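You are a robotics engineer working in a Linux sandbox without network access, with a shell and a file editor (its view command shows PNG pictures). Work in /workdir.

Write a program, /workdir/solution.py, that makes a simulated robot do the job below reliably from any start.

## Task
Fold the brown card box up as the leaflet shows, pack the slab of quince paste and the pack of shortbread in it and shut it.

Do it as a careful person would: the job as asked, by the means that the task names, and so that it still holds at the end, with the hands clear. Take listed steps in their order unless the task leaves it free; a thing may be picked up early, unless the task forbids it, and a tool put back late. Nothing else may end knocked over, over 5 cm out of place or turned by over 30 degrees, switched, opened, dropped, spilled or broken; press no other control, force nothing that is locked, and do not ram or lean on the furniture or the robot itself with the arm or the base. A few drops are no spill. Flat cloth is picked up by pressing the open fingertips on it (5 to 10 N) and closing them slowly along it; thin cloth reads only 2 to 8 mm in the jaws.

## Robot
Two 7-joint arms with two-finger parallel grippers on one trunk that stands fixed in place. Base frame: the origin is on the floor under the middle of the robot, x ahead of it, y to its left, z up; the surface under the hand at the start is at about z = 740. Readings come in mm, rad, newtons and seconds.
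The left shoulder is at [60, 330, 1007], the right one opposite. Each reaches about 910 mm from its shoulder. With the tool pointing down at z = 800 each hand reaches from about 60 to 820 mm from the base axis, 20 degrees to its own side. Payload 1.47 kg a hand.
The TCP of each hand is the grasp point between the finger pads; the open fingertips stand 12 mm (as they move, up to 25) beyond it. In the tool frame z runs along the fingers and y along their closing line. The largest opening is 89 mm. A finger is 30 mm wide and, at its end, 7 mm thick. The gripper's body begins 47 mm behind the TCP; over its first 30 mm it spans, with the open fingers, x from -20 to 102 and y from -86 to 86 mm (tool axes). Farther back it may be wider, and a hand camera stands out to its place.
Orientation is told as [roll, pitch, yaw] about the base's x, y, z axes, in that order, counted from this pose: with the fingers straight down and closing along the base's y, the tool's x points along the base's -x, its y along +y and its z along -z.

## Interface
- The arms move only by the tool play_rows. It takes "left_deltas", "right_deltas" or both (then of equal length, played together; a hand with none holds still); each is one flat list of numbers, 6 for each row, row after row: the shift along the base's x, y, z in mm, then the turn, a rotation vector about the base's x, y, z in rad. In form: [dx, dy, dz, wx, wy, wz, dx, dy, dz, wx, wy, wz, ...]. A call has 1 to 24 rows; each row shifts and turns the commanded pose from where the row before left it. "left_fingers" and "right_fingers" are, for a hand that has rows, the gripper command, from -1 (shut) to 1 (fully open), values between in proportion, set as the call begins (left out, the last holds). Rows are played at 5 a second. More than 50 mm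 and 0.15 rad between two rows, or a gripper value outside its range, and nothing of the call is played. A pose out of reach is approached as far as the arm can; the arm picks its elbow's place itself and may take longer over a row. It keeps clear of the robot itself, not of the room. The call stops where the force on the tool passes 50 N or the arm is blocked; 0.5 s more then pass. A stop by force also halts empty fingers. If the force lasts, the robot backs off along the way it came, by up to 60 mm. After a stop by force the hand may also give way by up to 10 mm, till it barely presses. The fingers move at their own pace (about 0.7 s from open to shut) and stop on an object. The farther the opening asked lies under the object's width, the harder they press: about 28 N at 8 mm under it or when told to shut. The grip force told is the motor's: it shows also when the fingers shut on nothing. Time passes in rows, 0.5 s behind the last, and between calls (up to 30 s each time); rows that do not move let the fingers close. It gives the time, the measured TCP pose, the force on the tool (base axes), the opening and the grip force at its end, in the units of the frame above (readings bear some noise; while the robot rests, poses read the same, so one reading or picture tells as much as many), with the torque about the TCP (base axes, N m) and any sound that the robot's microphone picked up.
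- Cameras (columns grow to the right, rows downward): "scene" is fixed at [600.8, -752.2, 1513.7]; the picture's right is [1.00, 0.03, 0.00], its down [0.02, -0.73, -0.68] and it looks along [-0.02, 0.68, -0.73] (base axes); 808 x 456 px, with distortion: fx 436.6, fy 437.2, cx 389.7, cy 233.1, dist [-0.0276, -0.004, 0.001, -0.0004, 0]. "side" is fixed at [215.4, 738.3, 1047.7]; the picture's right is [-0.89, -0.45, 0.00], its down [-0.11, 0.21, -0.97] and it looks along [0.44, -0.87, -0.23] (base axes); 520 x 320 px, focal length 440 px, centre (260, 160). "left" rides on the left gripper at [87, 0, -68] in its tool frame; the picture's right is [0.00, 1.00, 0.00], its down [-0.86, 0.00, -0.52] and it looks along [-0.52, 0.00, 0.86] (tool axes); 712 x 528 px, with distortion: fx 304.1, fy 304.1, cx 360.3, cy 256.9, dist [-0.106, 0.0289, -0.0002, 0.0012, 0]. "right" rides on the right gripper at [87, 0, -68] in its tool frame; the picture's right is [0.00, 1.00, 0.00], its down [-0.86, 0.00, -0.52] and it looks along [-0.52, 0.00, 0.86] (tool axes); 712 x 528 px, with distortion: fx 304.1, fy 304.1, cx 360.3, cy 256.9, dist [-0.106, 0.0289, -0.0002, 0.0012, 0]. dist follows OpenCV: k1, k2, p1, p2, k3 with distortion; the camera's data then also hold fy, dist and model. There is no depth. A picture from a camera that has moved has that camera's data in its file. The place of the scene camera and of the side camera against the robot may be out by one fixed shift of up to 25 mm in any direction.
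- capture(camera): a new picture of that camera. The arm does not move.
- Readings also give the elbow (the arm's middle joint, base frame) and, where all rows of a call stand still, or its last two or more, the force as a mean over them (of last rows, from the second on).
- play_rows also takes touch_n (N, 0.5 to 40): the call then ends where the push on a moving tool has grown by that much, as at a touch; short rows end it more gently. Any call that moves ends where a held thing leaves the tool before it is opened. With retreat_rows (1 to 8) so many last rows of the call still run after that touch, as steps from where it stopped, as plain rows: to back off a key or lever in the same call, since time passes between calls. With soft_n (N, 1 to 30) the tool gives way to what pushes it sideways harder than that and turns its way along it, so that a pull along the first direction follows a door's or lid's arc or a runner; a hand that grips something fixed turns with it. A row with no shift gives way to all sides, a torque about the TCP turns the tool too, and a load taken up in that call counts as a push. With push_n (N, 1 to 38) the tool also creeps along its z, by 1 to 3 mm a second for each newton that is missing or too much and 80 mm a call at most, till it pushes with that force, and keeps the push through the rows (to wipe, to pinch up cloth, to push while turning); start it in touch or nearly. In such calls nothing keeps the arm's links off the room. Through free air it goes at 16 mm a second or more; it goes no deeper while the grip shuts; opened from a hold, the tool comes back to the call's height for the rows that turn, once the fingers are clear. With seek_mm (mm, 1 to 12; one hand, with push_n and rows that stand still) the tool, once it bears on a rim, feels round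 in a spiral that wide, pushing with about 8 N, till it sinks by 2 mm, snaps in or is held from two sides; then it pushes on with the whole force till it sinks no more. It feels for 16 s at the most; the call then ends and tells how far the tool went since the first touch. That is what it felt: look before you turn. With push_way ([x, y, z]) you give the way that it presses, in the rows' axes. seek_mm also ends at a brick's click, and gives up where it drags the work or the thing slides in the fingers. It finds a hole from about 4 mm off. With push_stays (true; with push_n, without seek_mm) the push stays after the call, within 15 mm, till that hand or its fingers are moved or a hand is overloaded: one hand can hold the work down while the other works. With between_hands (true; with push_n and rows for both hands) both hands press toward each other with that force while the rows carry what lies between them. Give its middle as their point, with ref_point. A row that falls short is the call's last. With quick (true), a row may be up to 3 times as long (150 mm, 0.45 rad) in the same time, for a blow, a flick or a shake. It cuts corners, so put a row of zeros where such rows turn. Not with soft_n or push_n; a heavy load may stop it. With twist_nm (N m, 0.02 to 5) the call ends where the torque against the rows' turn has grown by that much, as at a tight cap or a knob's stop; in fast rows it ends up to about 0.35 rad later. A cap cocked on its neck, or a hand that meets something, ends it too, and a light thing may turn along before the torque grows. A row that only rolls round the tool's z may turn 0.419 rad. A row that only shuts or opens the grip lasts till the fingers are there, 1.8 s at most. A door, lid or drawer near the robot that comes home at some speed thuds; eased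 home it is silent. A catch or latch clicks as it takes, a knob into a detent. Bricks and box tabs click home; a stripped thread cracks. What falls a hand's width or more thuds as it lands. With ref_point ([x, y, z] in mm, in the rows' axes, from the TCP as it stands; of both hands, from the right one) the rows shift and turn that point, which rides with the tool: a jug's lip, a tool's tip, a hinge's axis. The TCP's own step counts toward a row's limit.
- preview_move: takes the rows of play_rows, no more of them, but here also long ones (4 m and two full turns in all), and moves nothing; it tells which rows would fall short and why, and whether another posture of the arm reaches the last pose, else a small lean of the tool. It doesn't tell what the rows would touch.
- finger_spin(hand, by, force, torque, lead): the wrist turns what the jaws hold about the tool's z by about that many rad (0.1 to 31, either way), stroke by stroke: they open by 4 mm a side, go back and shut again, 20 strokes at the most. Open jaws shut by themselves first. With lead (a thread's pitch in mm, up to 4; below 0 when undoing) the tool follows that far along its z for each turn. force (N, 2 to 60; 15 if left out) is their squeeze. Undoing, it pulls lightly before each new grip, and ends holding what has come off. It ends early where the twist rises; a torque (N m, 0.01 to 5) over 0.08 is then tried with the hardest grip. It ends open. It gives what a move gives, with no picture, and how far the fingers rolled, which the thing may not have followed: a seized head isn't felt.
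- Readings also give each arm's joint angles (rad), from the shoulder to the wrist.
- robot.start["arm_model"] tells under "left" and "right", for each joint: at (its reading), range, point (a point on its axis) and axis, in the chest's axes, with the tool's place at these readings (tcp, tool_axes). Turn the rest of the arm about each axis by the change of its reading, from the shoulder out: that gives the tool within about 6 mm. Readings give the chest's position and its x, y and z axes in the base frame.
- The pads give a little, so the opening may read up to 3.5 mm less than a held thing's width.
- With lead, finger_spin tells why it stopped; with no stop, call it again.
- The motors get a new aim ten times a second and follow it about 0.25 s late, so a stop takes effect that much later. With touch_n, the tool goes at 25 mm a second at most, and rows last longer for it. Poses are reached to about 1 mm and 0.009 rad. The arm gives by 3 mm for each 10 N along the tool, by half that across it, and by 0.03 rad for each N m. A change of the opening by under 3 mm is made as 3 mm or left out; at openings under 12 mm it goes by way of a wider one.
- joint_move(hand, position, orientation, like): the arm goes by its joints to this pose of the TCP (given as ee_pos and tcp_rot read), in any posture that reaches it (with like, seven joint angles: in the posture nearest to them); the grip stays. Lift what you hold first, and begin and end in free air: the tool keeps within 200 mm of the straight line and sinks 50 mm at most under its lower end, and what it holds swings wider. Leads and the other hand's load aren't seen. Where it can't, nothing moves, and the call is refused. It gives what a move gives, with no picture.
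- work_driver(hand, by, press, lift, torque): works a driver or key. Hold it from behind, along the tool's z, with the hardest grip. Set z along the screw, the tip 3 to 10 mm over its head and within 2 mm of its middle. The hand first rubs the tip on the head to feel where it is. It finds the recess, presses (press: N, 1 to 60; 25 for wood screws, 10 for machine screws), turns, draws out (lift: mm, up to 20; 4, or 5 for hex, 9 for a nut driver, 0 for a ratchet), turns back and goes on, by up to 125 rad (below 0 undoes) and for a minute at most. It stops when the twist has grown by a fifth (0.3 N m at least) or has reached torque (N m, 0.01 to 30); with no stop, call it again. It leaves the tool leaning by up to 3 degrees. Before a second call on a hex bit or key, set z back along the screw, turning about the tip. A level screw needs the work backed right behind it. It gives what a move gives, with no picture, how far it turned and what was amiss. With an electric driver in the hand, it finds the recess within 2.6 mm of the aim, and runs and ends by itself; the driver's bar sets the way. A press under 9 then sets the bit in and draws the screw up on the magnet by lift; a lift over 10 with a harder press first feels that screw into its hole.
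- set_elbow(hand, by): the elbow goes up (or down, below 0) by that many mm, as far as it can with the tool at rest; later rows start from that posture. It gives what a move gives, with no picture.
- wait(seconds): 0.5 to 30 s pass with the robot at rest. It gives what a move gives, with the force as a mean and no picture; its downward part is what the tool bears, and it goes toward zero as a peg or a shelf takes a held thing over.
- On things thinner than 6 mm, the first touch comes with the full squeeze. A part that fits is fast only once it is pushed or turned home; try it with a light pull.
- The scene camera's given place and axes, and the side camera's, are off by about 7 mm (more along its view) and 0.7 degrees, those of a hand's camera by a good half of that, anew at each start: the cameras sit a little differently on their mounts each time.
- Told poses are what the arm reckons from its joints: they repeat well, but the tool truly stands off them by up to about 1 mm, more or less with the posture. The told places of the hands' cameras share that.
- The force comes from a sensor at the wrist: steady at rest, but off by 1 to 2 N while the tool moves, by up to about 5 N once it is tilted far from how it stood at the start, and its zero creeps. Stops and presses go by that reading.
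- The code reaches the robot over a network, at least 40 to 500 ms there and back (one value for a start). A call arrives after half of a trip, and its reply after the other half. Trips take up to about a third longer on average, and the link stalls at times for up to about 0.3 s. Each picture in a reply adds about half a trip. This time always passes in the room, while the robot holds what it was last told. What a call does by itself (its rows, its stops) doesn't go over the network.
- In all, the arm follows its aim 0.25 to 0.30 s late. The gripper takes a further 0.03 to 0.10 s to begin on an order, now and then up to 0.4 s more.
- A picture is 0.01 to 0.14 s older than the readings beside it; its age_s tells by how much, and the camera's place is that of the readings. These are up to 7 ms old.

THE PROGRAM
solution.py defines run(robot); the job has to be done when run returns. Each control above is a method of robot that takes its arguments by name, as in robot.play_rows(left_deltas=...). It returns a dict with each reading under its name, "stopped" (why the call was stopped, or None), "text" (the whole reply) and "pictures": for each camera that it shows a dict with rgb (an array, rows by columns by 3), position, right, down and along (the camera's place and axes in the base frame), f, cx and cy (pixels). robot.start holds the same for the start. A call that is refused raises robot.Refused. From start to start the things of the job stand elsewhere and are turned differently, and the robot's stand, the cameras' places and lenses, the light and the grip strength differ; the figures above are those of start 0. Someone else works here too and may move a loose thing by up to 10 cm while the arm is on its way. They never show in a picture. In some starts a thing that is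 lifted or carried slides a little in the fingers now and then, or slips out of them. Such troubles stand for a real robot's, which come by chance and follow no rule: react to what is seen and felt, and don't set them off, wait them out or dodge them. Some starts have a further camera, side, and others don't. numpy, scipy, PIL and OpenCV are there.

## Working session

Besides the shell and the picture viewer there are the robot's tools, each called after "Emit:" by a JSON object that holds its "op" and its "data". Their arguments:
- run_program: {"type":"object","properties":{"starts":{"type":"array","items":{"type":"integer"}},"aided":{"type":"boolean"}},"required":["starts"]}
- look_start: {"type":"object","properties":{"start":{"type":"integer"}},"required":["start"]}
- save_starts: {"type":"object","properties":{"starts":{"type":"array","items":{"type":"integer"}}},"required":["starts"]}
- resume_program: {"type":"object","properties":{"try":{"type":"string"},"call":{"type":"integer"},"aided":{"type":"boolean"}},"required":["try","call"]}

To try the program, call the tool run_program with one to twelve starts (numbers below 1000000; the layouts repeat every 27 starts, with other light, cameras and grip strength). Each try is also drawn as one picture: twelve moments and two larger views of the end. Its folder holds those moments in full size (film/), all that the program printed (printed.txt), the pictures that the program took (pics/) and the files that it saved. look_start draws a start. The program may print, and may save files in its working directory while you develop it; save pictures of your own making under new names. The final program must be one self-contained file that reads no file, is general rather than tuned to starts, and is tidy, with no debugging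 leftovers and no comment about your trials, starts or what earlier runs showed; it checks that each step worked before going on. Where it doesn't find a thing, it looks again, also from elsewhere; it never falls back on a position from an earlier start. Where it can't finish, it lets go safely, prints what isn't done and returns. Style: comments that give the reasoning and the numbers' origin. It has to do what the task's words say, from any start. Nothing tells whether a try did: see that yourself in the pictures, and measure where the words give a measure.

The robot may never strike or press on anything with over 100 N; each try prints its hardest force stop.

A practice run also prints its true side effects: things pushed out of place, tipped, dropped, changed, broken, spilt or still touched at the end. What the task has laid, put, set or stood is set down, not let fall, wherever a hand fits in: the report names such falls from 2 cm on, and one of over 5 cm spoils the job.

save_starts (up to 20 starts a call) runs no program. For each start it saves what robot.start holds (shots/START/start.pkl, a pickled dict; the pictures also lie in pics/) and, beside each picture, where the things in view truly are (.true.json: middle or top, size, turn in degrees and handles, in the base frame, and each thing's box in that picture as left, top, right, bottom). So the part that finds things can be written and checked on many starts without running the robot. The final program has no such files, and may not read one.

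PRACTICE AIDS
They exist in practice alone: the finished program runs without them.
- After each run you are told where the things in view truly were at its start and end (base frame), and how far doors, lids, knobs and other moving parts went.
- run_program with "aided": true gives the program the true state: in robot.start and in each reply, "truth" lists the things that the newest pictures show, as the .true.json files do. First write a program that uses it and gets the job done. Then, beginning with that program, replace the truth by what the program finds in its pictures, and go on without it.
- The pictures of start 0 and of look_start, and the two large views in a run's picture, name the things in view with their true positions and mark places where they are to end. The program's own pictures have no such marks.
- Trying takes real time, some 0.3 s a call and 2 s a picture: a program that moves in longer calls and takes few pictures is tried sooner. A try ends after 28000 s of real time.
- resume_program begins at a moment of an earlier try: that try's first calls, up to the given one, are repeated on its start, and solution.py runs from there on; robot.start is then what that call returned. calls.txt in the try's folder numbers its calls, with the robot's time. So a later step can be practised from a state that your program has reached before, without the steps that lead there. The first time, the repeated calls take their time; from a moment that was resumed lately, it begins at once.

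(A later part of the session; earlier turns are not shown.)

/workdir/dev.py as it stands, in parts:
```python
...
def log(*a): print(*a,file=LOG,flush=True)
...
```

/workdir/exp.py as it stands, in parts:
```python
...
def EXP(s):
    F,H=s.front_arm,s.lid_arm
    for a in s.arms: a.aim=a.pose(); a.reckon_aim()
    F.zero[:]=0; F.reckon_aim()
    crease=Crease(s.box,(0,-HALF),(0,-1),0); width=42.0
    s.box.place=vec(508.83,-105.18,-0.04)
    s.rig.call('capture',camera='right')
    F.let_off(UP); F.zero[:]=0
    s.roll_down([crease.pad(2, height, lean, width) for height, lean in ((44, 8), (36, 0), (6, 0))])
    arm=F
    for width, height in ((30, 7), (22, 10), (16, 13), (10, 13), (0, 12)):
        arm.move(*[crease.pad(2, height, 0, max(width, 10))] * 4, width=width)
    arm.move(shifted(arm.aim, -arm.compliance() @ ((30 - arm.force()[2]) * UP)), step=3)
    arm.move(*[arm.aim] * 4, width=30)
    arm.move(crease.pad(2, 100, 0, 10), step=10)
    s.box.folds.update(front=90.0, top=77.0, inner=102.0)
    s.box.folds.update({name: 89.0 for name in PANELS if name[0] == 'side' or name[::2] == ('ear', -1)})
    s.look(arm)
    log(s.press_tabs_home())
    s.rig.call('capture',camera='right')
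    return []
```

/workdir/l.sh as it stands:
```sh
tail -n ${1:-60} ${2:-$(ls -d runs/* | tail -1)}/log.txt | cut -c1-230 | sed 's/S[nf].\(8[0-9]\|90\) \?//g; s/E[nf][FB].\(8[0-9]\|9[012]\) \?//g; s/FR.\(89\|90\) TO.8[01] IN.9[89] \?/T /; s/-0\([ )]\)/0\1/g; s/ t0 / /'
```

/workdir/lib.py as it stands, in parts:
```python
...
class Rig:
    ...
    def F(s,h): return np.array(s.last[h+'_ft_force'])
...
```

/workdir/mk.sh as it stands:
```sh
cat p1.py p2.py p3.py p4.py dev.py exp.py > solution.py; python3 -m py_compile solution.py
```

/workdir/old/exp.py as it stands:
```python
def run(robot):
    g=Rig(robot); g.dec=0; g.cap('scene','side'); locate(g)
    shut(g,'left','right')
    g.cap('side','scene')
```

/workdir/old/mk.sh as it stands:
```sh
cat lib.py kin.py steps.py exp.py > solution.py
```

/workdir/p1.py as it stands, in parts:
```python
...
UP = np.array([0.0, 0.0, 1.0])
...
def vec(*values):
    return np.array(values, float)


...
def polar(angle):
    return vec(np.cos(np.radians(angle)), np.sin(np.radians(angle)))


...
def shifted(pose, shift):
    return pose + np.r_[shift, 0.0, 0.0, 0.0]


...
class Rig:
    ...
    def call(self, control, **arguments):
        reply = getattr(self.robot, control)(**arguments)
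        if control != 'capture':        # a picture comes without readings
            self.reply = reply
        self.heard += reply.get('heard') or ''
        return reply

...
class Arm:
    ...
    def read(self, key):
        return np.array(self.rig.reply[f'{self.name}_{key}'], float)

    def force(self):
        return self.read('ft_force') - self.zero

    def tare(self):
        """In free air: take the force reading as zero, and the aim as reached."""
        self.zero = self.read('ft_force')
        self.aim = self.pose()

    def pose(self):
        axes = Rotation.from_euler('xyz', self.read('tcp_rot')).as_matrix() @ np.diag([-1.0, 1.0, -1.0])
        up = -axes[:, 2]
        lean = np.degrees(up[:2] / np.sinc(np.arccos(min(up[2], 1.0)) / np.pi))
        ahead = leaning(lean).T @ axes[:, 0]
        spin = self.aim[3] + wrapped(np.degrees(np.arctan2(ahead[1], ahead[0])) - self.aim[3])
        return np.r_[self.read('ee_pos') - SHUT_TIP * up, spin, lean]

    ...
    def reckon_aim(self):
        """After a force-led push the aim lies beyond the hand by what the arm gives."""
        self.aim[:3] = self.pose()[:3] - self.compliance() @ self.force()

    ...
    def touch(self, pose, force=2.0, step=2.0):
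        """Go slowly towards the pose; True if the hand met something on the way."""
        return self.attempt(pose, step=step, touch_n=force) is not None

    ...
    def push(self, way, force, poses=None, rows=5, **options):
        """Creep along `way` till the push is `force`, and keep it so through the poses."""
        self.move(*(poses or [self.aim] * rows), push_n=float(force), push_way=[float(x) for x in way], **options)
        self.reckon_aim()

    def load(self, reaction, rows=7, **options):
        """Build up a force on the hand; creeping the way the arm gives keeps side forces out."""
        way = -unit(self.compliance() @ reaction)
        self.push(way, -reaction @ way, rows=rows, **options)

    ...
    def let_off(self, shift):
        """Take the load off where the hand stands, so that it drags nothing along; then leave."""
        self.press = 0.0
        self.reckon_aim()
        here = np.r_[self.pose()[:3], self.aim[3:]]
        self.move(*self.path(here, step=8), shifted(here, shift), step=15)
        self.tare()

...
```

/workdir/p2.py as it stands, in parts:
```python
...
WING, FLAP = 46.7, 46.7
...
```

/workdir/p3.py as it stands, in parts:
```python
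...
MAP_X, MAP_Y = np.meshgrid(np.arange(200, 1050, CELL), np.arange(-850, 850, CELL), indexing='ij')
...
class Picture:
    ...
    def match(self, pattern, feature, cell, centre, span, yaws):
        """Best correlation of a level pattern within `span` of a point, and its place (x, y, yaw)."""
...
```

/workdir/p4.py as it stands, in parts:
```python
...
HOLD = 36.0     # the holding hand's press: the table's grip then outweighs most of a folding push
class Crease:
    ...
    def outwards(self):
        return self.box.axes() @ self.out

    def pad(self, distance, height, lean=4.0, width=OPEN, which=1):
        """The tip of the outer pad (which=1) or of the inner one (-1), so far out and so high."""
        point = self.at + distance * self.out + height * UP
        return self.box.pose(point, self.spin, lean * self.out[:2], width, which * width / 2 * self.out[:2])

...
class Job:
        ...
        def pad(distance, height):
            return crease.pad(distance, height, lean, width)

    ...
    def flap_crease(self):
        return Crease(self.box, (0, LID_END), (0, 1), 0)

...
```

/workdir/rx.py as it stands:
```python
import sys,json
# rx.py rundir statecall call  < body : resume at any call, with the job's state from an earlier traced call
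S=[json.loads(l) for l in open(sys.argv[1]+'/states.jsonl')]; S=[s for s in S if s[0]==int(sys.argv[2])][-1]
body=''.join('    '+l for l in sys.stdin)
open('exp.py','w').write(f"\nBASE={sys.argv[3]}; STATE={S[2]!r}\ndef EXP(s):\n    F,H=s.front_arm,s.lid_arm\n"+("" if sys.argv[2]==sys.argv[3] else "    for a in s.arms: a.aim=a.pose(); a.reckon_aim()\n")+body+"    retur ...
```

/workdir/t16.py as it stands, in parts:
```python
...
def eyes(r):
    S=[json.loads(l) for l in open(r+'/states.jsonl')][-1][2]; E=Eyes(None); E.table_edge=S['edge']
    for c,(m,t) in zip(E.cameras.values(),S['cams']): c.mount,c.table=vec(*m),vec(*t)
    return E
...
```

View /workdir/runs/083_start171/film.png

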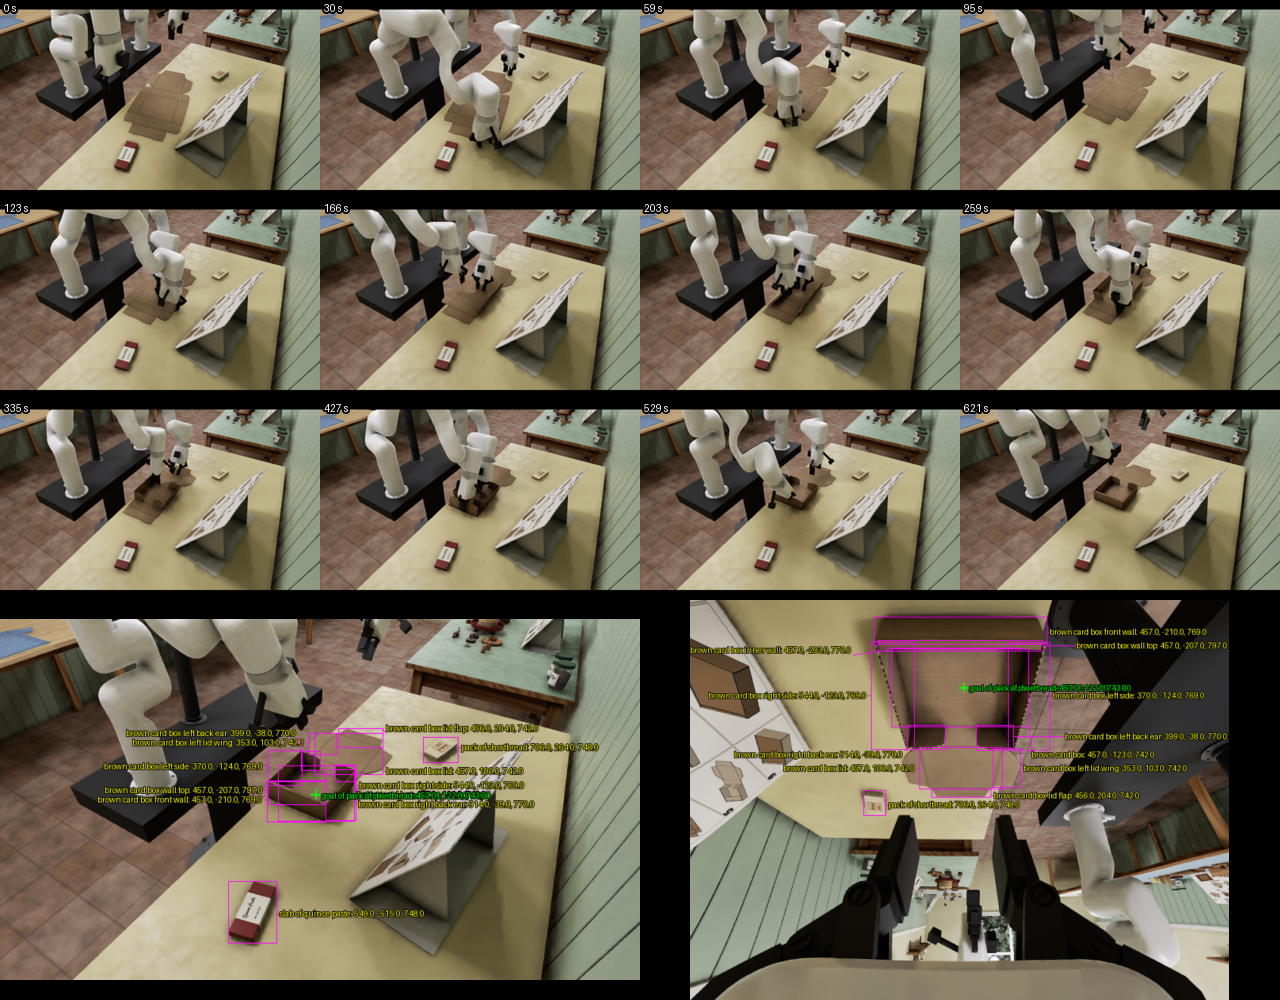

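```bash
cd /workdir && sed -n 184,200p runs/083_start171/calls.txt | tr '\n' ';'; python3 - <<'P'
import json
S=[json.loads(l) for l in open('runs/079_start137/states.jsonl')]
print([(s[0],s[1]) for s in S])
P
grep -h -A14 "== raise_back_wall" runs/079_start137/log.txt runs/077_start87/log.txt | cut -c1-170; grep -h "prise:\|meet_edge:" runs/077_start87/log.txt | tail -24 | cut -c1-130
```

```text
184 465.8 s play_rows;185 467.6 s play_rows;186 469.8 s play_rows;187 471.4 s play_rows;188 474.0 s play_rows;189 477.4 s joint_move;190 481.2 s play_rows;191 484.0 s play_rows;192 488.0 s play_rows;193 492.2 s play_rows;194 492.3 s capture;195 494.6 s play_rows;196 496.6 s play_rows;197 498.6 s play_rows;198 501.3 s play_rows;199 502.7 s play_rows;200 502.8 s capture;[(7, 'get_ready'), (69, 'calibrate'), (83, 'fold_sides'), (131, 'fold_ears'), (179, 'fold_front'), (200, 'crease_wall_top'), (208, 'tuck_inner_wall'), (225, 'press_tabs_home')]
```

View /workdir/runs/083_start171/pics/238_left.png

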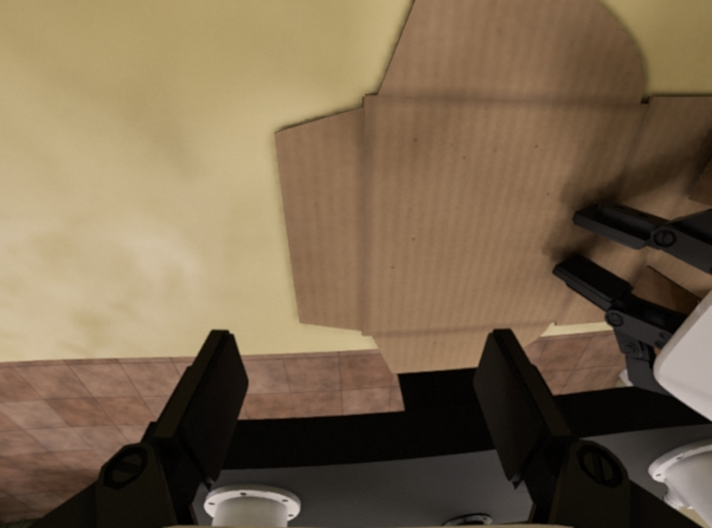

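```bash
cd /workdir && python3 rx.py runs/079_start137 225 201 <<'B'
s.box.place=vec(457,-123,0); s.eyes.table_edge=350.0; s.eyes.bare=MAP_X>350
s.rig.call('capture',camera='left'); s.rig.call('capture',camera='right')
for a in s.arms: a.zero[:]=0; a.aim=a.pose()
H.press=0; F.press=HOLD; F.reckon_aim(); log('forces',H.read('ft_force'),F.read('ft_force'),H.pose(),F.pose()); H.tare()
crease=s.flap_crease(); length=FLAP; out=crease.outwards(); arm=H
d=H.pose()-crease.pad(length+7,5); log('offset',d); s.box.place[:2]+=d[:2]; s.box.place[2]+=d[3]
d=H.pose()-crease.pad(length+7,5); s.box.place[:2]+=d[:2]; log('place',s.box.place)
out=crease.outwards()
arm.touch(crease.pad(length + 7, -2), step=1)
arm.push(-crease.outwards(), 4)
arm.load(17*out,rows=5)
s.rig.call('capture',camera='left')
arc = [length * (polar(a) - (1, 0)) @ vec(out, UP) for a in np.linspace(0, 45, 19)[1:]]
arm.push(-out, 17, [shifted(arm.aim, shift) for shift in arc])
s.rig.call('capture',camera='left')
log('lifted',arm.force()@out, arm.read('ft_force'))
B
sh mk.sh; python3 - <<'P'
import json
S=[json.loads(l) for l in open('/workdir/runs/079_start137/states.jsonl')]
print(S[-1][2]['mirror'])
P
```

```text
1.0
```

Emit:
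{"op": "resume_program", "data": {"try": "083_start171", "call": 201, "aided": true}}

```text
start 171: the program ran to its end; ended at 515 s after 8 calls; force stops 0; side effects: treat box lid is still touched; treat box flap is still touched; picture: runs/084_start171/film.png
truly, at the start (base frame, mm): brown card box middle [517.0, -196.0, 741.0], turned 12.0 degrees; slab of quince paste middle [549.0, -515.0, 748.0], turned 104.0 degrees; brown card box inside top [516.0, -195.0, 743.0], turned 12.0 degrees; pack of shortbread middle [706.0, 264.0, 748.0], turned -105.0 degrees; brown card box lid middle [469.0, 22.0, 741.0], turned to 0.0 degrees (shut 90.0, open 0.0); brown card box lid flap middle [447.0, 124.0, 741.0], turned to 0.0 degrees (shut 90.0, open 0.0); brown card box left lid wing middle [368.0, 3.0, 741.0], turned to 0.0 degrees (shut 90.0, open 0.0); brown card box right lid wing middle [570.0, 47.0, 741.0], turned to 0.0 degrees (shut 90.0, open 0.0); brown card box inner wall middle [554.0, -368.0, 741.0], turned to -0.0 degrees (shut 90.0, open 0.0); brown card box left front ear middle [429.0, -331.0, 741.0], turned to -0.0 degrees (shut 90.0, open 0.0); brown card box wall top middle [547.0, -338.0, 741.0], turned to -0.0 degrees (shut 90.0, open 0.0); brown card box back wall middle [492.0, -85.0, 741.0], turned to -0.0 degrees (shut 90.0, open 0.0); brown card box front wall middle [541.0, -308.0, 741.0], turned to -0.0 degrees (shut 90.0, open 0.0); brown card box left back ear middle [381.0, -110.0, 741.0], turned to 0.0 degrees (shut 90.0, open 0.0); brown card box right back ear middle [604.0, -62.0, 741.0], turned to 0.0 degrees (shut 90.0, open 0.0); brown card box left side middle [405.0, -221.0, 741.0], turned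 to -0.0 degrees (shut 90.0, open 0.0)
truly, at the end (base frame, mm): brown card box middle [457.0, -124.0, 742.0], turned 0.0 degrees; slab of quince paste middle [549.0, -515.0, 748.0], turned 104.0 degrees; brown card box inside top [457.0, -123.0, 743.0], turned 0.0 degrees; pack of shortbread middle [706.0, 264.0, 748.0], turned -105.0 degrees; brown card box lid flap middle [458.0, 193.0, 760.0], turned to 55.5 degrees (shut 90.0, open 0.0); brown card box back wall middle [457.0, -10.0, 741.0], turned to -0.1 degrees (shut 90.0, open 0.0); brown card box lid middle [458.0, 99.0, 741.0], turned to 0.1 degrees (shut 90.0, open 0.0); brown card box left back ear middle [400.0, -39.0, 770.0], turned to 85.5 degrees (shut 90.0, open 0.0); brown card box right back ear middle [515.0, -40.0, 770.0], turned to 88.3 degrees (shut 90.0, open 0.0); brown card box left lid wing middle [354.0, 102.0, 742.0], turned to 0.4 degrees (shut 90.0, open 0.0); brown card box right lid wing middle [561.0, 102.0, 742.0], turned to 0.4 degrees (shut 90.0, open 0.0); brown card box left side middle [370.0, -124.0, 769.0], turned to 88.8 degrees (shut 90.0, open 0.0); brown card box right side middle [544.0, -124.0, 769.0], turned to 88.8 degrees (shut 90.0, open 0.0); brown card box inner wall middle [457.0, -204.0, 770.0], turned to 97.8 degrees (shut 90.0, open 0.0); brown card box wall top middle [457.0, -208.0, 797.0], turned to 81.4 degrees (shut 90.0, open 0.0); brown card box front wall middle [457.0, -211.0, 769.0], turned to 89.5 degrees (shut 90.0, open 0.0)
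truly, parts that move: brown card box lid turns from 90 (shut) to 0 (open) degrees: 0 at the start, -0.4 to 1.5 on the way, 0.1 at the end; brown card box lid flap turns from 90 (shut) to 0 (open) degrees: 0 at the start, 0 to 55.5 on the way, 55.5 at the end; brown card box left lid wing turns from 90 (shut) to 0 (open) degrees: 0 at the start, 0 to 0.4 on the way, 0.4 at the end; brown card box right lid wing turns from 90 (shut) to 0 (open) degrees: 0 at the start, 0 to 0.4 on the way, 0.4 at the end; brown card box inner wall turns from 90 (shut) to 0 (open) degrees: -0 at the start, -0 to 108.6 on the way, 97.8 at the end; brown card box left front ear turns from 90 (shut) to 0 (open) degrees: -0 at the start, -2.5 to 144.1 on the way, 89.6 at the end; brown card box wall top turns from 90 (shut) to 0 (open) degrees: -0 at the start, -0 to 96.8 on the way, 81.4 at the end; brown card box back wall turns from 90 (shut) to 0 (open) degrees: -0 at the start, -1.6 to 2.9 on the way, -0.1 at the end
```

```bash
cd /workdir; sh l.sh 30; grep -h "^[0-9]* \(prise\|meet_edge\)" runs/07[0-9]*/log.txt runs/06[4-9]*/log.txt | grep " H(" | cut -c1-110 | head -30
```

```text
forces [-0.5  0.6  0.1] [-0.3 -6.3 36. ] [4.57650808e+02 1.89901290e+02 7.35557828e+02 2.72368464e-02
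 1.12827803e-01 3.89616188e+00] [456.56840181  40.64985896 747.9902217  -90.1336424   -1.821953
 -25.72603658]
offset [ 0.65080755 -0.12182566  0.1138221   0.02723685  0.1128278  -0.10383812]
place [ 4.57799610e+02 -1.23121790e+02  2.72368464e-02]
204 H(0 313 -9) f(0 0 0) w89 Ff(0 -6 36) TOUCH | 457 -124 0 T 
205 H(1 308 -9) f(0 1 2) w89 Ff(0 -6 36)  
206 H(1 305 -9) f(0 17 0) w89 Ff(0 -7 36)  
208 H(1 284 28) f(-4 10 9) w89 Ff(0 -7 36)  | 457 -124 0 T FL=55 
lifted 10.201995412551247 [-4.7 10.8  9.4]
DONE | 457 -124 0 T FL=56 [([549.0, -515.0, 748.0], 104.0), ([706.0, 264.0, 748.0], -105.0)]
222 prise:1004 Ff(-2 1 35) H(-0 313 80) f(-0 0 0) w89  
225 meet_edge:997 Ff(0 -6 35) H(0 312 -4) f(-0 0 0) w89  
226 meet_edge:998 Ff(0 -6 35) H(-0 313 -10) f(-0 0 0) w89 TOUCH 
227 meet_edge:999 Ff(0 -6 35) H(0 306 -9) f(0 3 1) w89  
228 prise:1009 Ff(-0 -6 35) H(0 306 -10) f(1 18 1) w89  
229 prise:1011 Ff(0 -6 35) H(1 287 27) f(-5 12 11) w89  | 460 114 2 t0 FR=90 TO=81 IN=98 FL=54 Sn=89 EnF=90 En
230 prise:1013 Ff(-0 -6 35) H(0 307 28) f(-0 0 0) w89  | 460 114 2 t0 FR=90 TO=81 IN=98 FL=23 Sn=89 EnF=90 EnB
262 prise:1004 Ff(1 -2 35) H(90 255 80) f(-0 -0 0) w89  | 459 113 2 t0 FR=90 TO=81 IN=98 FL=22 Sn=89 EnF?90 En
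265 meet_edge:997 Ff(-7 -1 36) H(90 255 -4) f(0 0 -0) w89  | 460 113 2 t0 FR=90 TO=81 IN=98 FL=22 Sn=89 EnF?90
266 meet_edge:998 Ff(-7 -1 36) H(91 255 -9) f(-0 -0 0) w89 TOUCH 
267 meet_edge:999 Ff(-7 -1 36) H(83 255 -9) f(1 0 0) w89  
268 prise:1009 Ff(-8 -2 36) H(81 256 -11) f(13 2 2) w89  | 460 113 1 t0 FR=90 TO=81 IN=98 FL=22 Sn=89 EnF?90 E
269 prise:1011 Ff(-8 -2 36) H(64 257 22) f(12 5 6) w89  | 461 113 0 t0 FR=90 TO=81 IN=98 FL=22 Sn=89 EnF?90 En
270 prise:1013 Ff(-8 -2 36) H(83 258 23) f(-0 0 -0) w89  | 461 113 0 t0 FR=90 TO=81 IN=98 FL=22 Sn=89 EnF?90 E
282 prise:1004 Ff(-1 0 35) H(-91 255 81) f(0 -0 0) w89  
285 meet_edge:997 Ff(7 1 34) H(-90 255 -5) f(-0 -0 0) w89  
286 meet_edge:998 Ff(6 1 34) H(-91 255 -12) f(0 0 0) w89  
287 meet_edge:999 Ff(6 1 34) H(-84 255 -12) f(-3 -0 0) w89  
288 prise:1009 Ff(7 0 34) H(-80 256 -11) f(-13 3 -1) w89  | 459 114 2 t0 FR=90 TO=81 IN=98 FL=22 Sn=89 EnF?90 
289 prise:1011 Ff(7 -2 36) H(-56 254 23) f(-7 2 2) w89  | 458 116 3 t0 FR=90 TO=81 IN=98 FL=22 Sn=89 Wn=54 EnF
290 prise:1013 Ff(7 -2 36) H(-77 254 22) f(0 -0 0) w89  | 458 116 3 t0 FR=90 TO=81 IN=98 FL=22 Sn=89 Wn=24 EnF
221 prise:1017 Ff(-2 -0 37) H(-0 312 80) f(-0 -0 -0) w89  
224 meet_edge:1010 Ff(-0 -7 36) H(-0 313 -4) f(-0 -0 0) w89  
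225 meet_edge:1011 Ff(0 -7 35) H(-0 314 -9) f(0 -0 -0) w89 TOUCH 
226 meet_edge:1012 Ff(0 -7 35) H(-0 306 -10) f(-1 2 2) w89  
227 prise:1022 Ff(0 -7 35) H(-0 306 -10) f(-0 18 0) w89  
228 prise:1024 Ff(0 -7 35) H(0 287 27) f(-5 11 10) w89  | 459 114 2 t0 FR=90 TO=81 IN=98 FL=54 Sn=89 EnF=90 En
229 prise:1026 Ff(-0 -7 36) H(-1 306 28) f(0 -0 0) w89  | 459 114 2 t0 FR=90 TO=81 IN=98 FL=23 Sn=89 EnF=90 En
260 prise:1017 Ff(1 -2 35) H(90 255 80) f(0 -0 0) w89  | 459 112 2 t0 FR=90 TO=81 IN=98 FL=22 Sn=89 EnF?90 EnB
263 meet_edge:1010 Ff(-7 -1 36) H(90 255 -5) f(-0 0 0) w89  
```

```bash
cd /workdir && sed -n 199,212p runs/084_start171/calls.txt; echo; sed -n 199,212p runs/083_start171/calls.txt; ls runs/083_start171 runs/083_start171/film; for r in 083_start164 083_start167 083_start172; do echo $r; grep -n capture runs/$r/calls.txt | wc -l; done
```

```text
199 502.7 s play_rows
200 502.8 s capture
201 504.9 s play_rows
202 505.0 s capture
203 505.2 s capture
204 507.4 s play_rows
205 509.0 s play_rows
206 510.6 s play_rows
207 510.7 s capture
208 515.0 s play_rows
209 515.1 s capture

199 502.7 s play_rows
200 502.8 s capture
201 504.9 s play_rows
202 506.9 s play_rows
203 508.5 s play_rows
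204 510.1 s play_rows
205 514.2 s play_rows
206 516.0 s play_rows
207 517.4 s play_rows
208 519.2 s play_rows
209 521.0 s play_rows
210 523.4 s play_rows
211 523.4 s capture
212 525.7 s play_rows
runs/083_start171:
calls.txt
film
film.png
pics
printed.txt
solution.py

runs/083_start171/film:
00_0s.png
01_30s.png
02_59s.png
03_95s.png
04_123s.png
05_166s.png
06_203s.png
07_259s.png
08_335s.png
09_427s.png
10_529s.png
11_621s.png
083_start164
72
083_start167
59
083_start172
65
```

View /workdir/runs/083_start171/pics/255_left.png

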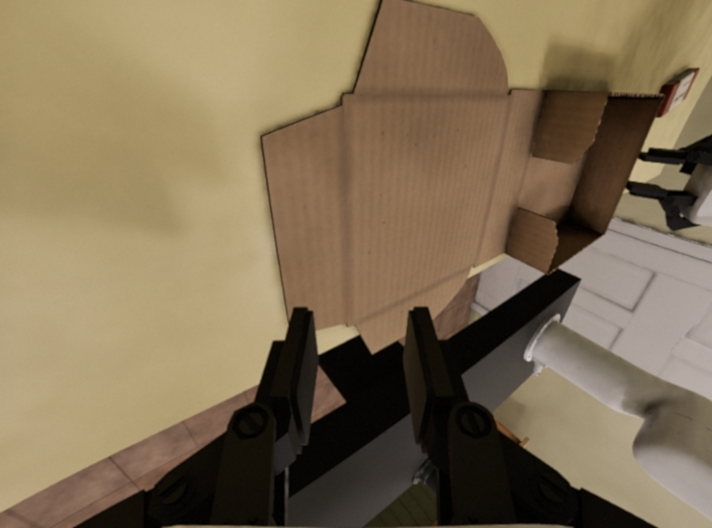

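```bash
cd /workdir && python3 rx.py runs/079_start137 225 205 <<'B'
s.box.place=vec(457.8,-123.1,0); s.eyes.table_edge=350.0; s.eyes.bare=MAP_X>350
s.rig.call('capture',camera='left'); s.rig.call('capture',camera='right'); s.rig.call('capture',camera='scene')
log(s.rig.robot.start['text'][:1500])
for a in s.arms: a.zero[:]=0
log('forces',H.read('ft_force'),F.read('ft_force'),H.pose().round(1),F.pose().round(1))
H.press=0
H.let_off(20*s.flap_crease().outwards())
B
sh mk.sh
```

```text
(no output)
```

Emit:
{"op": "resume_program", "data": {"try": "083_start171", "call": 205, "aided": true}}

```text
start 171: the program ran to its end; ended at 516 s after 4 calls; force stops 0; side effects: treat box lid is still touched; picture: runs/085_start171/film.png
truly, at the start (base frame, mm): brown card box middle [517.0, -196.0, 741.0], turned 12.0 degrees; slab of quince paste middle [549.0, -515.0, 748.0], turned 104.0 degrees; brown card box inside top [516.0, -195.0, 743.0], turned 12.0 degrees; pack of shortbread middle [706.0, 264.0, 748.0], turned -105.0 degrees; brown card box lid middle [469.0, 22.0, 741.0], turned to 0.0 degrees (shut 90.0, open 0.0); brown card box lid flap middle [447.0, 124.0, 741.0], turned to 0.0 degrees (shut 90.0, open 0.0); brown card box left lid wing middle [368.0, 3.0, 741.0], turned to 0.0 degrees (shut 90.0, open 0.0); brown card box right lid wing middle [570.0, 47.0, 741.0], turned to 0.0 degrees (shut 90.0, open 0.0); brown card box inner wall middle [554.0, -368.0, 741.0], turned to -0.0 degrees (shut 90.0, open 0.0); brown card box left front ear middle [429.0, -331.0, 741.0], turned to -0.0 degrees (shut 90.0, open 0.0); brown card box wall top middle [547.0, -338.0, 741.0], turned to -0.0 degrees (shut 90.0, open 0.0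); brown card box back wall middle [492.0, -85.0, 741.0], turned to -0.0 degrees (shut 90.0, open 0.0); brown card box front wall middle [541.0, -308.0, 741.0], turned to -0.0 degrees (shut 90.0, open 0.0); brown card box left back ear middle [381.0, -110.0, 741.0], turned to 0.0 degrees (shut 90.0, open 0.0); brown card box right back ear middle [604.0, -62.0, 741.0], turned to 0.0 degrees (shut 90.0, open 0.0); brown card box left side middle [405.0, -221.0, 741.0], turned to -0.0 degrees (shut 90.0, open 0.0)
truly, at the end (base frame, mm): brown card box middle [457.0, -124.0, 741.0], turned 0.0 degrees; slab of quince paste middle [549.0, -515.0, 748.0], turned 104.0 degrees; brown card box inside top [457.0, -122.0, 743.0], turned 0.0 degrees; pack of shortbread middle [706.0, 264.0, 748.0], turned -105.0 degrees; brown card box lid middle [458.0, 99.0, 741.0], turned to 0.2 degrees (shut 90.0, open 0.0); brown card box back wall middle [457.0, -10.0, 741.0], turned to -0.1 degrees (shut 90.0, open 0.0); brown card box left back ear middle [400.0, -39.0, 770.0], turned to 85.5 degrees (shut 90.0, open 0.0); brown card box right back ear middle [515.0, -40.0, 770.0], turned to 88.3 degrees (shut 90.0, open 0.0); brown card box lid flap middle [458.0, 203.0, 741.0], turned to -0.0 degrees (shut 90.0, open 0.0); brown card box left lid wing middle [354.0, 103.0, 742.0], turned to 0.4 degrees (shut 90.0, open 0.0); brown card box right lid wing middle [561.0, 102.0, 742.0], turned to 0.3 degrees (shut 90.0, open 0.0); brown card box left side middle [370.0, -124.0, 769.0], turned to 88.8 degrees (shut 90.0, open 0.0); brown card box right side middle [544.0, -124.0, 769.0], turned to 88.8 degrees (shut 90.0, open 0.0); brown card box wall top middle [457.0, -208.0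, 797.0], turned to 81.4 degrees (shut 90.0, open 0.0); brown card box front wall middle [457.0, -211.0, 769.0], turned to 89.5 degrees (shut 90.0, open 0.0); leaflet middle [829.0, -196.0, 873.0], turned -99.0 degrees
truly, parts that move: brown card box lid turns from 90 (shut) to 0 (open) degrees: 0 at the start, 0 to 0.2 on the way, 0.2 at the end; brown card box lid flap turns from 90 (shut) to 0 (open) degrees: 0 at the start, 0 to 0.1 on the way, -0 at the end; brown card box left lid wing turns from 90 (shut) to 0 (open) degrees: 0 at the start, 0 to 0.4 on the way, 0.4 at the end; brown card box right lid wing turns from 90 (shut) to 0 (open) degrees: 0 at the start, 0 to 0.3 on the way, 0.3 at the end; brown card box inner wall turns from 90 (shut) to 0 (open) degrees: -0 at the start, -0 to -0 on the way, -0 at the end; brown card box left front ear turns from 90 (shut) to 0 (open) degrees: -0 at the start, -0 to -0 on the way, -0 at the end; brown card box wall top turns from 90 (shut) to 0 (open) degrees: -0 at the start, -0 to 81.4 on the way, 81.4 at the end; brown card box back wall turns from 90 (shut) to 0 (open) degrees: -0 at the start, -0.1 to -0 on the way, -0.1 at the end
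```

```bash
cd /workdir; cat runs/085_start171/log.txt | cut -c1-260; ls runs/085_start171/pics
```

```text
time: 514.2
left_ee_pos: [456.6, 94.6, 782.3]
left_tcp_rot: [0.068, -0.014, -3.117]
left_ft_force: [1.2, 18.4, -12.1]
left_moment: [-0.45, 0.01, 0.12]
left_width: 85.1
left_finger_force: 0.0
left_joint angles: [0.665, 0.281, -0.143, 2.295, 0.201, 0.553, 0.382]
left_elbow: [168.2, 255.0, 1273.9]
right_ee_pos: [456.4, 28.5, 771.0]
right_tcp_rot: [-0.028, -0.49, 1.576]
right_ft_force: [-3.1, -11.4, 37.4]
right_still pressing with: 36
right_moment: [1.42, 0.16, -0.11]
right_width: 31.7
right_finger_force: 4.5
right_joint angles: [0.258, 0.464, 0.447, 2.213, 0.78, 0.257, 1.47]
right_elbow: [221.8, -263.7, 1248.1]
left joints allow a turn about the tool's z of: [4.363, -3.316]
chest position: [-0.4, 0.2, 1006.8]
chest axes: [[1.0, 0.0, 0.0004], [0.0, 1.0, -0.0001], [-0.0004, 0.0001, 1.0]]
forces [  1.2  18.4 -12.1] [ -3.1 -11.4  37.4] [4.563e+02 9.290e+01 7.574e+02 1.400e+00 7.000e-01 3.900e+00] [457.   40.3 749.  -90.1  -1.5 -28.1]
209 H(-2 236 17) f(-0 0 -0) w89 Ff(-1 -6 35)  | 457 -124 -0 t0 FR=90 TO=81 Sn=89 EnB=86 Sf=89 EfB=88
DONE | 457 -124 -0 t0 FR=90 TO=81 Sn=89 EnB=86 Sf=89 EfB=88 [([549.0, -515.0, 748.0], 104.0), ([706.0, 264.0, 748.0], -105.0)]
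246_left.json
246_left.png
247_right.json
247_right.png
248_scene.json
248_scene.png
```

```bash
cd /workdir && python3 rx.py runs/079_start137 225 204 <<'B'
s.box.place=vec(457.8,-123.1,0); s.eyes.table_edge=350.0; s.eyes.bare=MAP_X>350
s.rig.call('capture',camera='left')
log(s.rig.robot.start['text'][:330])
for a in s.arms: a.zero[:]=0
log('forces',H.read('ft_force'),F.read('ft_force'),H.pose().round(1),F.pose().round(1))
B
sh mk.sh
```

```text
(no output)
```

Emit:
{"op": "resume_program", "data": {"try": "083_start171", "call": 204, "aided": true}}

```text
start 171: the program ran to its end; ended at 510 s after 1 calls; force stops 0; side effects: treat box lid is still touched; picture: runs/086_start171/film.png
truly, at the start (base frame, mm): brown card box middle [517.0, -196.0, 741.0], turned 12.0 degrees; slab of quince paste middle [549.0, -515.0, 748.0], turned 104.0 degrees; brown card box inside top [516.0, -195.0, 743.0], turned 12.0 degrees; pack of shortbread middle [706.0, 264.0, 748.0], turned -105.0 degrees; brown card box lid middle [469.0, 22.0, 741.0], turned to 0.0 degrees (shut 90.0, open 0.0); brown card box lid flap middle [447.0, 124.0, 741.0], turned to 0.0 degrees (shut 90.0, open 0.0); brown card box left lid wing middle [368.0, 3.0, 741.0], turned to 0.0 degrees (shut 90.0, open 0.0); brown card box right lid wing middle [570.0, 47.0, 741.0], turned to 0.0 degrees (shut 90.0, open 0.0); brown card box inner wall middle [554.0, -368.0, 741.0], turned to -0.0 degrees (shut 90.0, open 0.0); brown card box left front ear middle [429.0, -331.0, 741.0], turned to -0.0 degrees (shut 90.0, open 0.0); brown card box wall top middle [547.0, -338.0, 741.0], turned to -0.0 degrees (shut 90.0, open 0.0); brown card box back wall middle [492.0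, -85.0, 741.0], turned to -0.0 degrees (shut 90.0, open 0.0); brown card box front wall middle [541.0, -308.0, 741.0], turned to -0.0 degrees (shut 90.0, open 0.0); brown card box left back ear middle [381.0, -110.0, 741.0], turned to 0.0 degrees (shut 90.0, open 0.0); brown card box right back ear middle [604.0, -62.0, 741.0], turned to 0.0 degrees (shut 90.0, open 0.0); brown card box left side middle [405.0, -221.0, 741.0], turned to -0.0 degrees (shut 90.0, open 0.0)
truly, at the end (base frame, mm): brown card box middle [457.0, -124.0, 742.0], turned 0.0 degrees; slab of quince paste middle [549.0, -515.0, 748.0], turned 104.0 degrees; brown card box inside top [457.0, -122.0, 743.0], turned 0.0 degrees; pack of shortbread middle [706.0, 264.0, 748.0], turned -105.0 degrees; brown card box lid flap middle [458.0, 203.0, 741.0], turned to -0.0 degrees (shut 90.0, open 0.0); brown card box back wall middle [457.0, -10.0, 741.0], turned to -0.1 degrees (shut 90.0, open 0.0); brown card box lid middle [458.0, 99.0, 741.0], turned to 0.2 degrees (shut 90.0, open 0.0); brown card box left back ear middle [400.0, -39.0, 770.0], turned to 85.5 degrees (shut 90.0, open 0.0); brown card box right back ear middle [515.0, -40.0, 770.0], turned to 88.3 degrees (shut 90.0, open 0.0); brown card box right lid wing middle [561.0, 102.0, 742.0], turned to 0.3 degrees (shut 90.0, open 0.0); brown card box left lid wing middle [354.0, 103.0, 742.0], turned to 0.4 degrees (shut 90.0, open 0.0); brown card box left side middle [370.0, -124.0, 769.0], turned to 88.8 degrees (shut 90.0, open 0.0); brown card box right side middle [544.0, -124.0, 769.0], turned to 88.8 degrees (shut 90.0, open 0.0); brown card box wall top middle [457.0, -208.0, 797.0], turned to 81.4 degrees (shut 90.0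, open 0.0); brown card box front wall middle [457.0, -211.0, 769.0], turned to 89.5 degrees (shut 90.0, open 0.0); leaflet middle [829.0, -196.0, 873.0], turned -99.0 degrees
truly, parts that move: brown card box lid turns from 90 (shut) to 0 (open) degrees: 0 at the start, 0 to 0.2 on the way, 0.2 at the end; brown card box lid flap turns from 90 (shut) to 0 (open) degrees: 0 at the start, 0 to 0.1 on the way, -0 at the end; brown card box left lid wing turns from 90 (shut) to 0 (open) degrees: 0 at the start, 0 to 0.4 on the way, 0.4 at the end; brown card box right lid wing turns from 90 (shut) to 0 (open) degrees: 0 at the start, 0 to 0.3 on the way, 0.3 at the end; brown card box inner wall turns from 90 (shut) to 0 (open) degrees: -0 at the start, -0 to -0 on the way, -0 at the end; brown card box left front ear turns from 90 (shut) to 0 (open) degrees: -0 at the start, -0 to -0 on the way, -0 at the end; brown card box wall top turns from 90 (shut) to 0 (open) degrees: -0 at the start, -0 to 81.4 on the way, 81.4 at the end; brown card box back wall turns from 90 (shut) to 0 (open) degrees: -0 at the start, -0.1 to -0 on the way, -0.1 at the end
```

```bash
cd /workdir; cat runs/086_start171/log.txt | cut -c1-260; ls runs/086_start171/pics; sed -i 's/^BASE=204/BASE=202/' exp.py; python3 - <<'P'
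s=open('/workdir/exp.py').read()
s=s.replace("    return []\n","""    arm=H; arm.aim=arm.pose(); H.press=0; crease=s.flap_crease(); out=crease.outwards()
    arm.push(-out,4)
    arm.load(17*out,rows=5)
    return []
""")
open('/workdir/exp.py','w').write(s)
P
sh mk.sh
```

```text
time: 510.1
left_ee_pos: [458.3, 162.9, 760.0]
left_tcp_rot: [0.072, 0.004, -3.136]
left_ft_force: [-0.5, 0.8, -0.3]
left_mean force: [-0.59, 1.45, 1.02]
left_moment: [-0.12, -0.07, 0.0]
left_width: 88.7
left_finger_force: 0.1
left_joint angles: [0.559, 0.269, -0.164, 2.41, 0.253, 0.449, 0.176]
left_elbow: [173.0, 269.8, 1276.0]
forces [-0.5  0.8 -0.3] [-0.3 -6.6 36.9] [ 4.584e+02  1.611e+02  7.351e+02  3.000e-01 -3.000e-01  4.100e+00] [456.6  40.9 747.9 -90.1  -1.8 -25.7]
DONE | 457 -124 -0 t0 FR=90 TO=81 Sn=89 EnB=86 Sf=89 EfB=88 [([549.0, -515.0, 748.0], 104.0), ([706.0, 264.0, 748.0], -105.0)]
245_left.json
245_left.png
```

Emit:
{"op": "resume_program", "data": {"try": "083_start171", "call": 202, "aided": true}}

```text
start 171: the program ran to its end; ended at 510 s after 3 calls; force stops 0; side effects: treat box lid is still touched; treat box flap is still touched; picture: runs/087_start171/film.png
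truly, at the start (base frame, mm): brown card box middle [517.0, -196.0, 741.0], turned 12.0 degrees; slab of quince paste middle [549.0, -515.0, 748.0], turned 104.0 degrees; brown card box inside top [516.0, -195.0, 743.0], turned 12.0 degrees; pack of shortbread middle [706.0, 264.0, 748.0], turned -105.0 degrees; brown card box lid middle [469.0, 22.0, 741.0], turned to 0.0 degrees (shut 90.0, open 0.0); brown card box lid flap middle [447.0, 124.0, 741.0], turned to 0.0 degrees (shut 90.0, open 0.0); brown card box left lid wing middle [368.0, 3.0, 741.0], turned to 0.0 degrees (shut 90.0, open 0.0); brown card box right lid wing middle [570.0, 47.0, 741.0], turned to 0.0 degrees (shut 90.0, open 0.0); brown card box inner wall middle [554.0, -368.0, 741.0], turned to -0.0 degrees (shut 90.0, open 0.0); brown card box left front ear middle [429.0, -331.0, 741.0], turned to -0.0 degrees (shut 90.0, open 0.0); brown card box wall top middle [547.0, -338.0, 741.0], turned to -0.0 degrees (shut 90.0, open 0.0); brown card box back wall middle [492.0, -85.0, 741.0], turned to -0.0 degrees (shut 90.0, open 0.0); brown card box front wall middle [541.0, -308.0, 741.0], turned to -0.0 degrees (shut 90.0, open 0.0); brown card box left back ear middle [381.0, -110.0, 741.0], turned to 0.0 degrees (shut 90.0, open 0.0); brown card box right back ear middle [604.0, -62.0, 741.0], turned to 0.0 degrees (shut 90.0, open 0.0); brown card box left side middle [405.0, -221.0, 741.0], turned to -0.0 degrees (shut 90.0, open 0.0)
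truly, at the end (base frame, mm): brown card box middle [457.0, -124.0, 742.0], turned 0.0 degrees; slab of quince paste middle [549.0, -515.0, 748.0], turned 104.0 degrees; brown card box inside top [457.0, -122.0, 743.0], turned 0.0 degrees; pack of shortbread middle [706.0, 264.0, 748.0], turned -105.0 degrees; brown card box lid flap middle [458.0, 203.0, 741.0], turned to -0.0 degrees (shut 90.0, open 0.0); brown card box back wall middle [457.0, -10.0, 741.0], turned to -0.1 degrees (shut 90.0, open 0.0); brown card box lid middle [458.0, 99.0, 741.0], turned to 0.2 degrees (shut 90.0, open 0.0); brown card box left back ear middle [400.0, -39.0, 770.0], turned to 85.5 degrees (shut 90.0, open 0.0); brown card box right back ear middle [515.0, -40.0, 770.0], turned to 88.3 degrees (shut 90.0, open 0.0); brown card box right lid wing middle [561.0, 102.0, 742.0], turned to 0.3 degrees (shut 90.0, open 0.0); brown card box left lid wing middle [354.0, 103.0, 742.0], turned to 0.4 degrees (shut 90.0, open 0.0); brown card box left side middle [370.0, -124.0, 769.0], turned to 88.8 degrees (shut 90.0, open 0.0); brown card box right side middle [544.0, -124.0, 769.0], turned to 88.8 degrees (shut 90.0, open 0.0); brown card box wall top middle [457.0, -208.0, 797.0], turned to 81.4 degrees (shut 90.0, open 0.0); brown card box front wall middle [457.0, -211.0, 769.0], turned to 89.5 degrees (shut 90.0, open 0.0); leaflet middle [829.0, -196.0, 873.0], turned -99.0 degrees
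truly, parts that move: brown card box lid turns from 90 (shut) to 0 (open) degrees: 0 at the start, 0 to 0.2 on the way, 0.2 at the end; brown card box lid flap turns from 90 (shut) to 0 (open) degrees: 0 at the start, 0 to 0.1 on the way, -0 at the end; brown card box left lid wing turns from 90 (shut) to 0 (open) degrees: 0 at the start, 0 to 0.4 on the way, 0.4 at the end; brown card box right lid wing turns from 90 (shut) to 0 (open) degrees: 0 at the start, 0 to 0.3 on the way, 0.3 at the end; brown card box inner wall turns from 90 (shut) to 0 (open) degrees: -0 at the start, -0 to -0 on the way, -0 at the end; brown card box left front ear turns from 90 (shut) to 0 (open) degrees: -0 at the start, -0 to -0 on the way, -0 at the end; brown card box wall top turns from 90 (shut) to 0 (open) degrees: -0 at the start, -0 to 81.4 on the way, 81.4 at the end; brown card box back wall turns from 90 (shut) to 0 (open) degrees: -0 at the start, -0.1 to -0 on the way, -0.1 at the end
```

```bash
cd /workdir; cat runs/087_start171/log.txt | cut -c1-260
```

```text
time: 506.9
left_ee_pos: [457.8, 191.2, 755.8]
left_tcp_rot: [0.072, 0.002, -3.136]
left_ft_force: [-0.2, 0.5, -0.1]
left_moment: [-0.08, -0.04, 0.01]
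left_width: 88.7
left_finger_force: 0.0
left_joint angles: [0.513, 0.258, -0.178, 2.443, 0.272, 0.431, 0.101]
left_elbow: [173.2, 277.0, 1276.9]
right_ee_pos: [455.8, 29.8, 770.5]
forces [-0.2  0.5 -0.1] [ 0.  -6.5 35.9] [ 4.579e+02  1.894e+02  7.309e+02  3.000e-01 -1.000e-01  4.100e+00] [456.5  40.7 748.  -90.1  -1.7 -25.7]
204 H(0 307 -9) f(-0 1 0) w89 Ff(-0 -6 36)  | 457 -124 -0 t0 FR=90 TO=81 Sn=89 EnB=86 Sf=89 EfB=88
205 H(0 290 -6) f(-1 1 0) w89 Ff(-0 -6 36)  
DONE | 457 -124 -0 t0 FR=90 TO=81 Sn=89 EnB=86 Sf=89 EfB=88 [([549.0, -515.0, 748.0], 104.0), ([706.0, 264.0, 748.0], -105.0)]
```

```bash
cd /workdir && python3 - <<'P'
import re,glob,numpy as np
from collections import defaultdict
D=defaultdict(list)
for f in sorted(glob.glob('runs/0[5-7]*/log.txt')):
    L=[l for l in open(f) if re.match(r'\d+ (prise|meet_edge):',l)]
    R=[]
    for l in L:
        m=re.search(r' ([FH])\((\S+) (\S+) (\S+)\) f\((\S+) (\S+) (\S+)\)',l)
        R.append((l.split()[1].split(':')[0],m[1],np.array(m.groups()[1:4],float),np.array(m.groups()[4:],float)))
    for i in range(len(R)-3):
        if R[i][0]=='meet_edge' and R[i+1][0]=='prise' and R[i+2][0]=='prise':
            h,p=R[i][1],R[i][2]
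            out=np.array([np.sign(p[0]),0,0]) if abs(p[0])>50 else np.array([0,np.sign(p[1]),0])
            k=h+('u' if abs(p[0])>50 else 'v')
            D[k].append((R[i][3]@out,(R[i][2]-R[i+1][2])@out,R[i+1][3]@out,(R[i+1][2]-R[i+2][2])@out,R[i+2][3]@out,R[i+1][2][2]-R[i][2][2]))
for k,v in D.items():
    v=np.array(v); print(k,len(v))
    for j,n in enumerate(['f meet','load travel','f load','arc travel','f arc','load rise']): print('  ',n,np.percentile(v[:,j],[0,5,50,95,100]))
P
```

```text
Fu 66
   f meet [-1.  0.  2.  4.  5.]
   load travel [ 0.    0.25  1.   11.   27.  ]
   f load [ 0.    6.25 13.   14.   15.  ]
   arc travel [14.  15.  17.5 88.5 97. ]
   f arc [ 0.    0.75 10.   11.   12.  ]
   load rise [-2. -1.  0.  1. 13.]
Fv 33
   f meet [0. 0. 2. 4. 4.]
   load travel [ 0.   0.   0.   3.6 22. ]
   f load [ 0. 10. 11. 12. 13.]
   arc travel [17.  17.6 21.  31.4 64. ]
   f arc [3.  4.6 6.  7.  7. ]
   load rise [-1. -1.  0.  1.  2.]
Hu 48
   f meet [0.   0.   3.   4.65 6.  ]
   load travel [1.   1.35 3.   4.   5.  ]
   f load [12. 12. 14. 15. 16.]
   arc travel [15. 16. 18. 24. 31.]
   f arc [ 6.  7. 11. 12. 13.]
   load rise [-2. -2.  0.  1.  2.]
Hv 25
   f meet [0. 1. 3. 4. 5.]
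   load travel [0. 0. 0. 1. 1.]
   f load [16. 16. 17. 18. 18.]
   arc travel [16. 17. 22. 23. 24.]
   f arc [10. 10. 11. 12. 13.]
   load rise [-1. -1.  0.  1.  1.]
```

```bash
cd /workdir && python3 - <<'P'
import re,glob,numpy as np
for f in sorted(glob.glob('runs/0[5-7]*/log.txt')):
    L=[l for l in open(f) if re.match(r'\d+ (prise|meet_edge):',l)]
    R=[]
    for l in L:
        m=re.search(r' ([FH])\((\S+) (\S+) (\S+)\) f\((\S+) (\S+) (\S+)\)',l)
        R.append((l.split()[1].split(':')[0],m[1],np.array(m.groups()[1:4],float),np.array(m.groups()[4:],float),l.split()[0]))
    for i in range(len(R)-3):
        if R[i][0]=='meet_edge' and R[i+1][0]=='prise' and R[i+2][0]=='prise':
            h,p=R[i][1],R[i][2]
            out=np.array([np.sign(p[0]),0,0]) if abs(p[0])>50 else np.array([0,np.sign(p[1]),0])
            v=(R[i][3]@out,(R[i][2]-R[i+1][2])@out,R[i+1][3]@out,(R[i+1][2]-R[i+2][2])@out,R[i+2][3]@out,R[i+1][2][2]-R[i][2][2])
            if v[3]>28 or v[2]<9: print(f[5:18],R[i][4],h,out,R[i-1][2],R[i][2],v)
P
```

```text
052_start33/l 105 F [-1.  0.  0.] [-104.  -44.    1.] [-102.  -44.    2.] (np.float64(2.0), np.float64(11.0), np.float64(7.0), np.float64(94.0), np.float64(0.0), np.float64(1.0))
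052_start33/l 113 F [-1.  0.  0.] [-103.  -43.    2.] [-101.  -43.    3.] (np.float64(3.0), np.float64(10.0), np.float64(7.0), np.float64(96.0), np.float64(0.0), np.float64(1.0))
052_start33/l 121 F [-1.  0.  0.] [-102.  -43.    3.] [-102.  -43.    3.] (np.float64(2.0), np.float64(11.0), np.float64(6.0), np.float64(97.0), np.float64(0.0), np.float64(2.0))
052_start33/l 129 F [-1.  0.  0.] [-104.  -43.    1.] [-102.  -43.    2.] (np.float64(3.0), np.float64(11.0), np.float64(6.0), np.float64(95.0), np.float64(0.0), np.float64(1.0))
059_start55/l 223 F [ 0. -1.  0.] [  -0. -163.  -10.] [   1. -156.  -10.] (np.float64(0.0), np.float64(6.0), np.float64(11.0), np.float64(38.0), np.float64(3.0), np.float64(2.0))
060_start55/l 195 F [ 0. -1.  0.] [  -0. -163.  -10.] [  -0. -156.  -10.] (np.float64(0.0), np.float64(22.0), np.float64(0.0), np.float64(64.0), np.float64(4.0), np.float64(1.0))
064_start67/l 307 H [-1.  0.  0.] [-91. 255. -11.] [-83. 255. -12.] (np.float64(2.0), np.float64(4.0), np.float64(13.0), np.float64(31.0), np.float64(6.0), np.float64(1.0))
079_start134/ 112 F [-1.  0.  0.] [-103.  -45.  -12.] [-95. -45. -12.] (np.float64(-1.0), np.float64(26.0), np.float64(0.0), np.float64(72.0), np.float64(3.0), np.float64(12.0))
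079_start134/ 133 F [-1.  0.  0.] [-104.  -45.  -12.] [-95. -46. -12.] (np.float64(0.0), np.float64(27.0), np.float64(0.0), np.float64(66.0), np.float64(12.0), np.float64(13.0))
```

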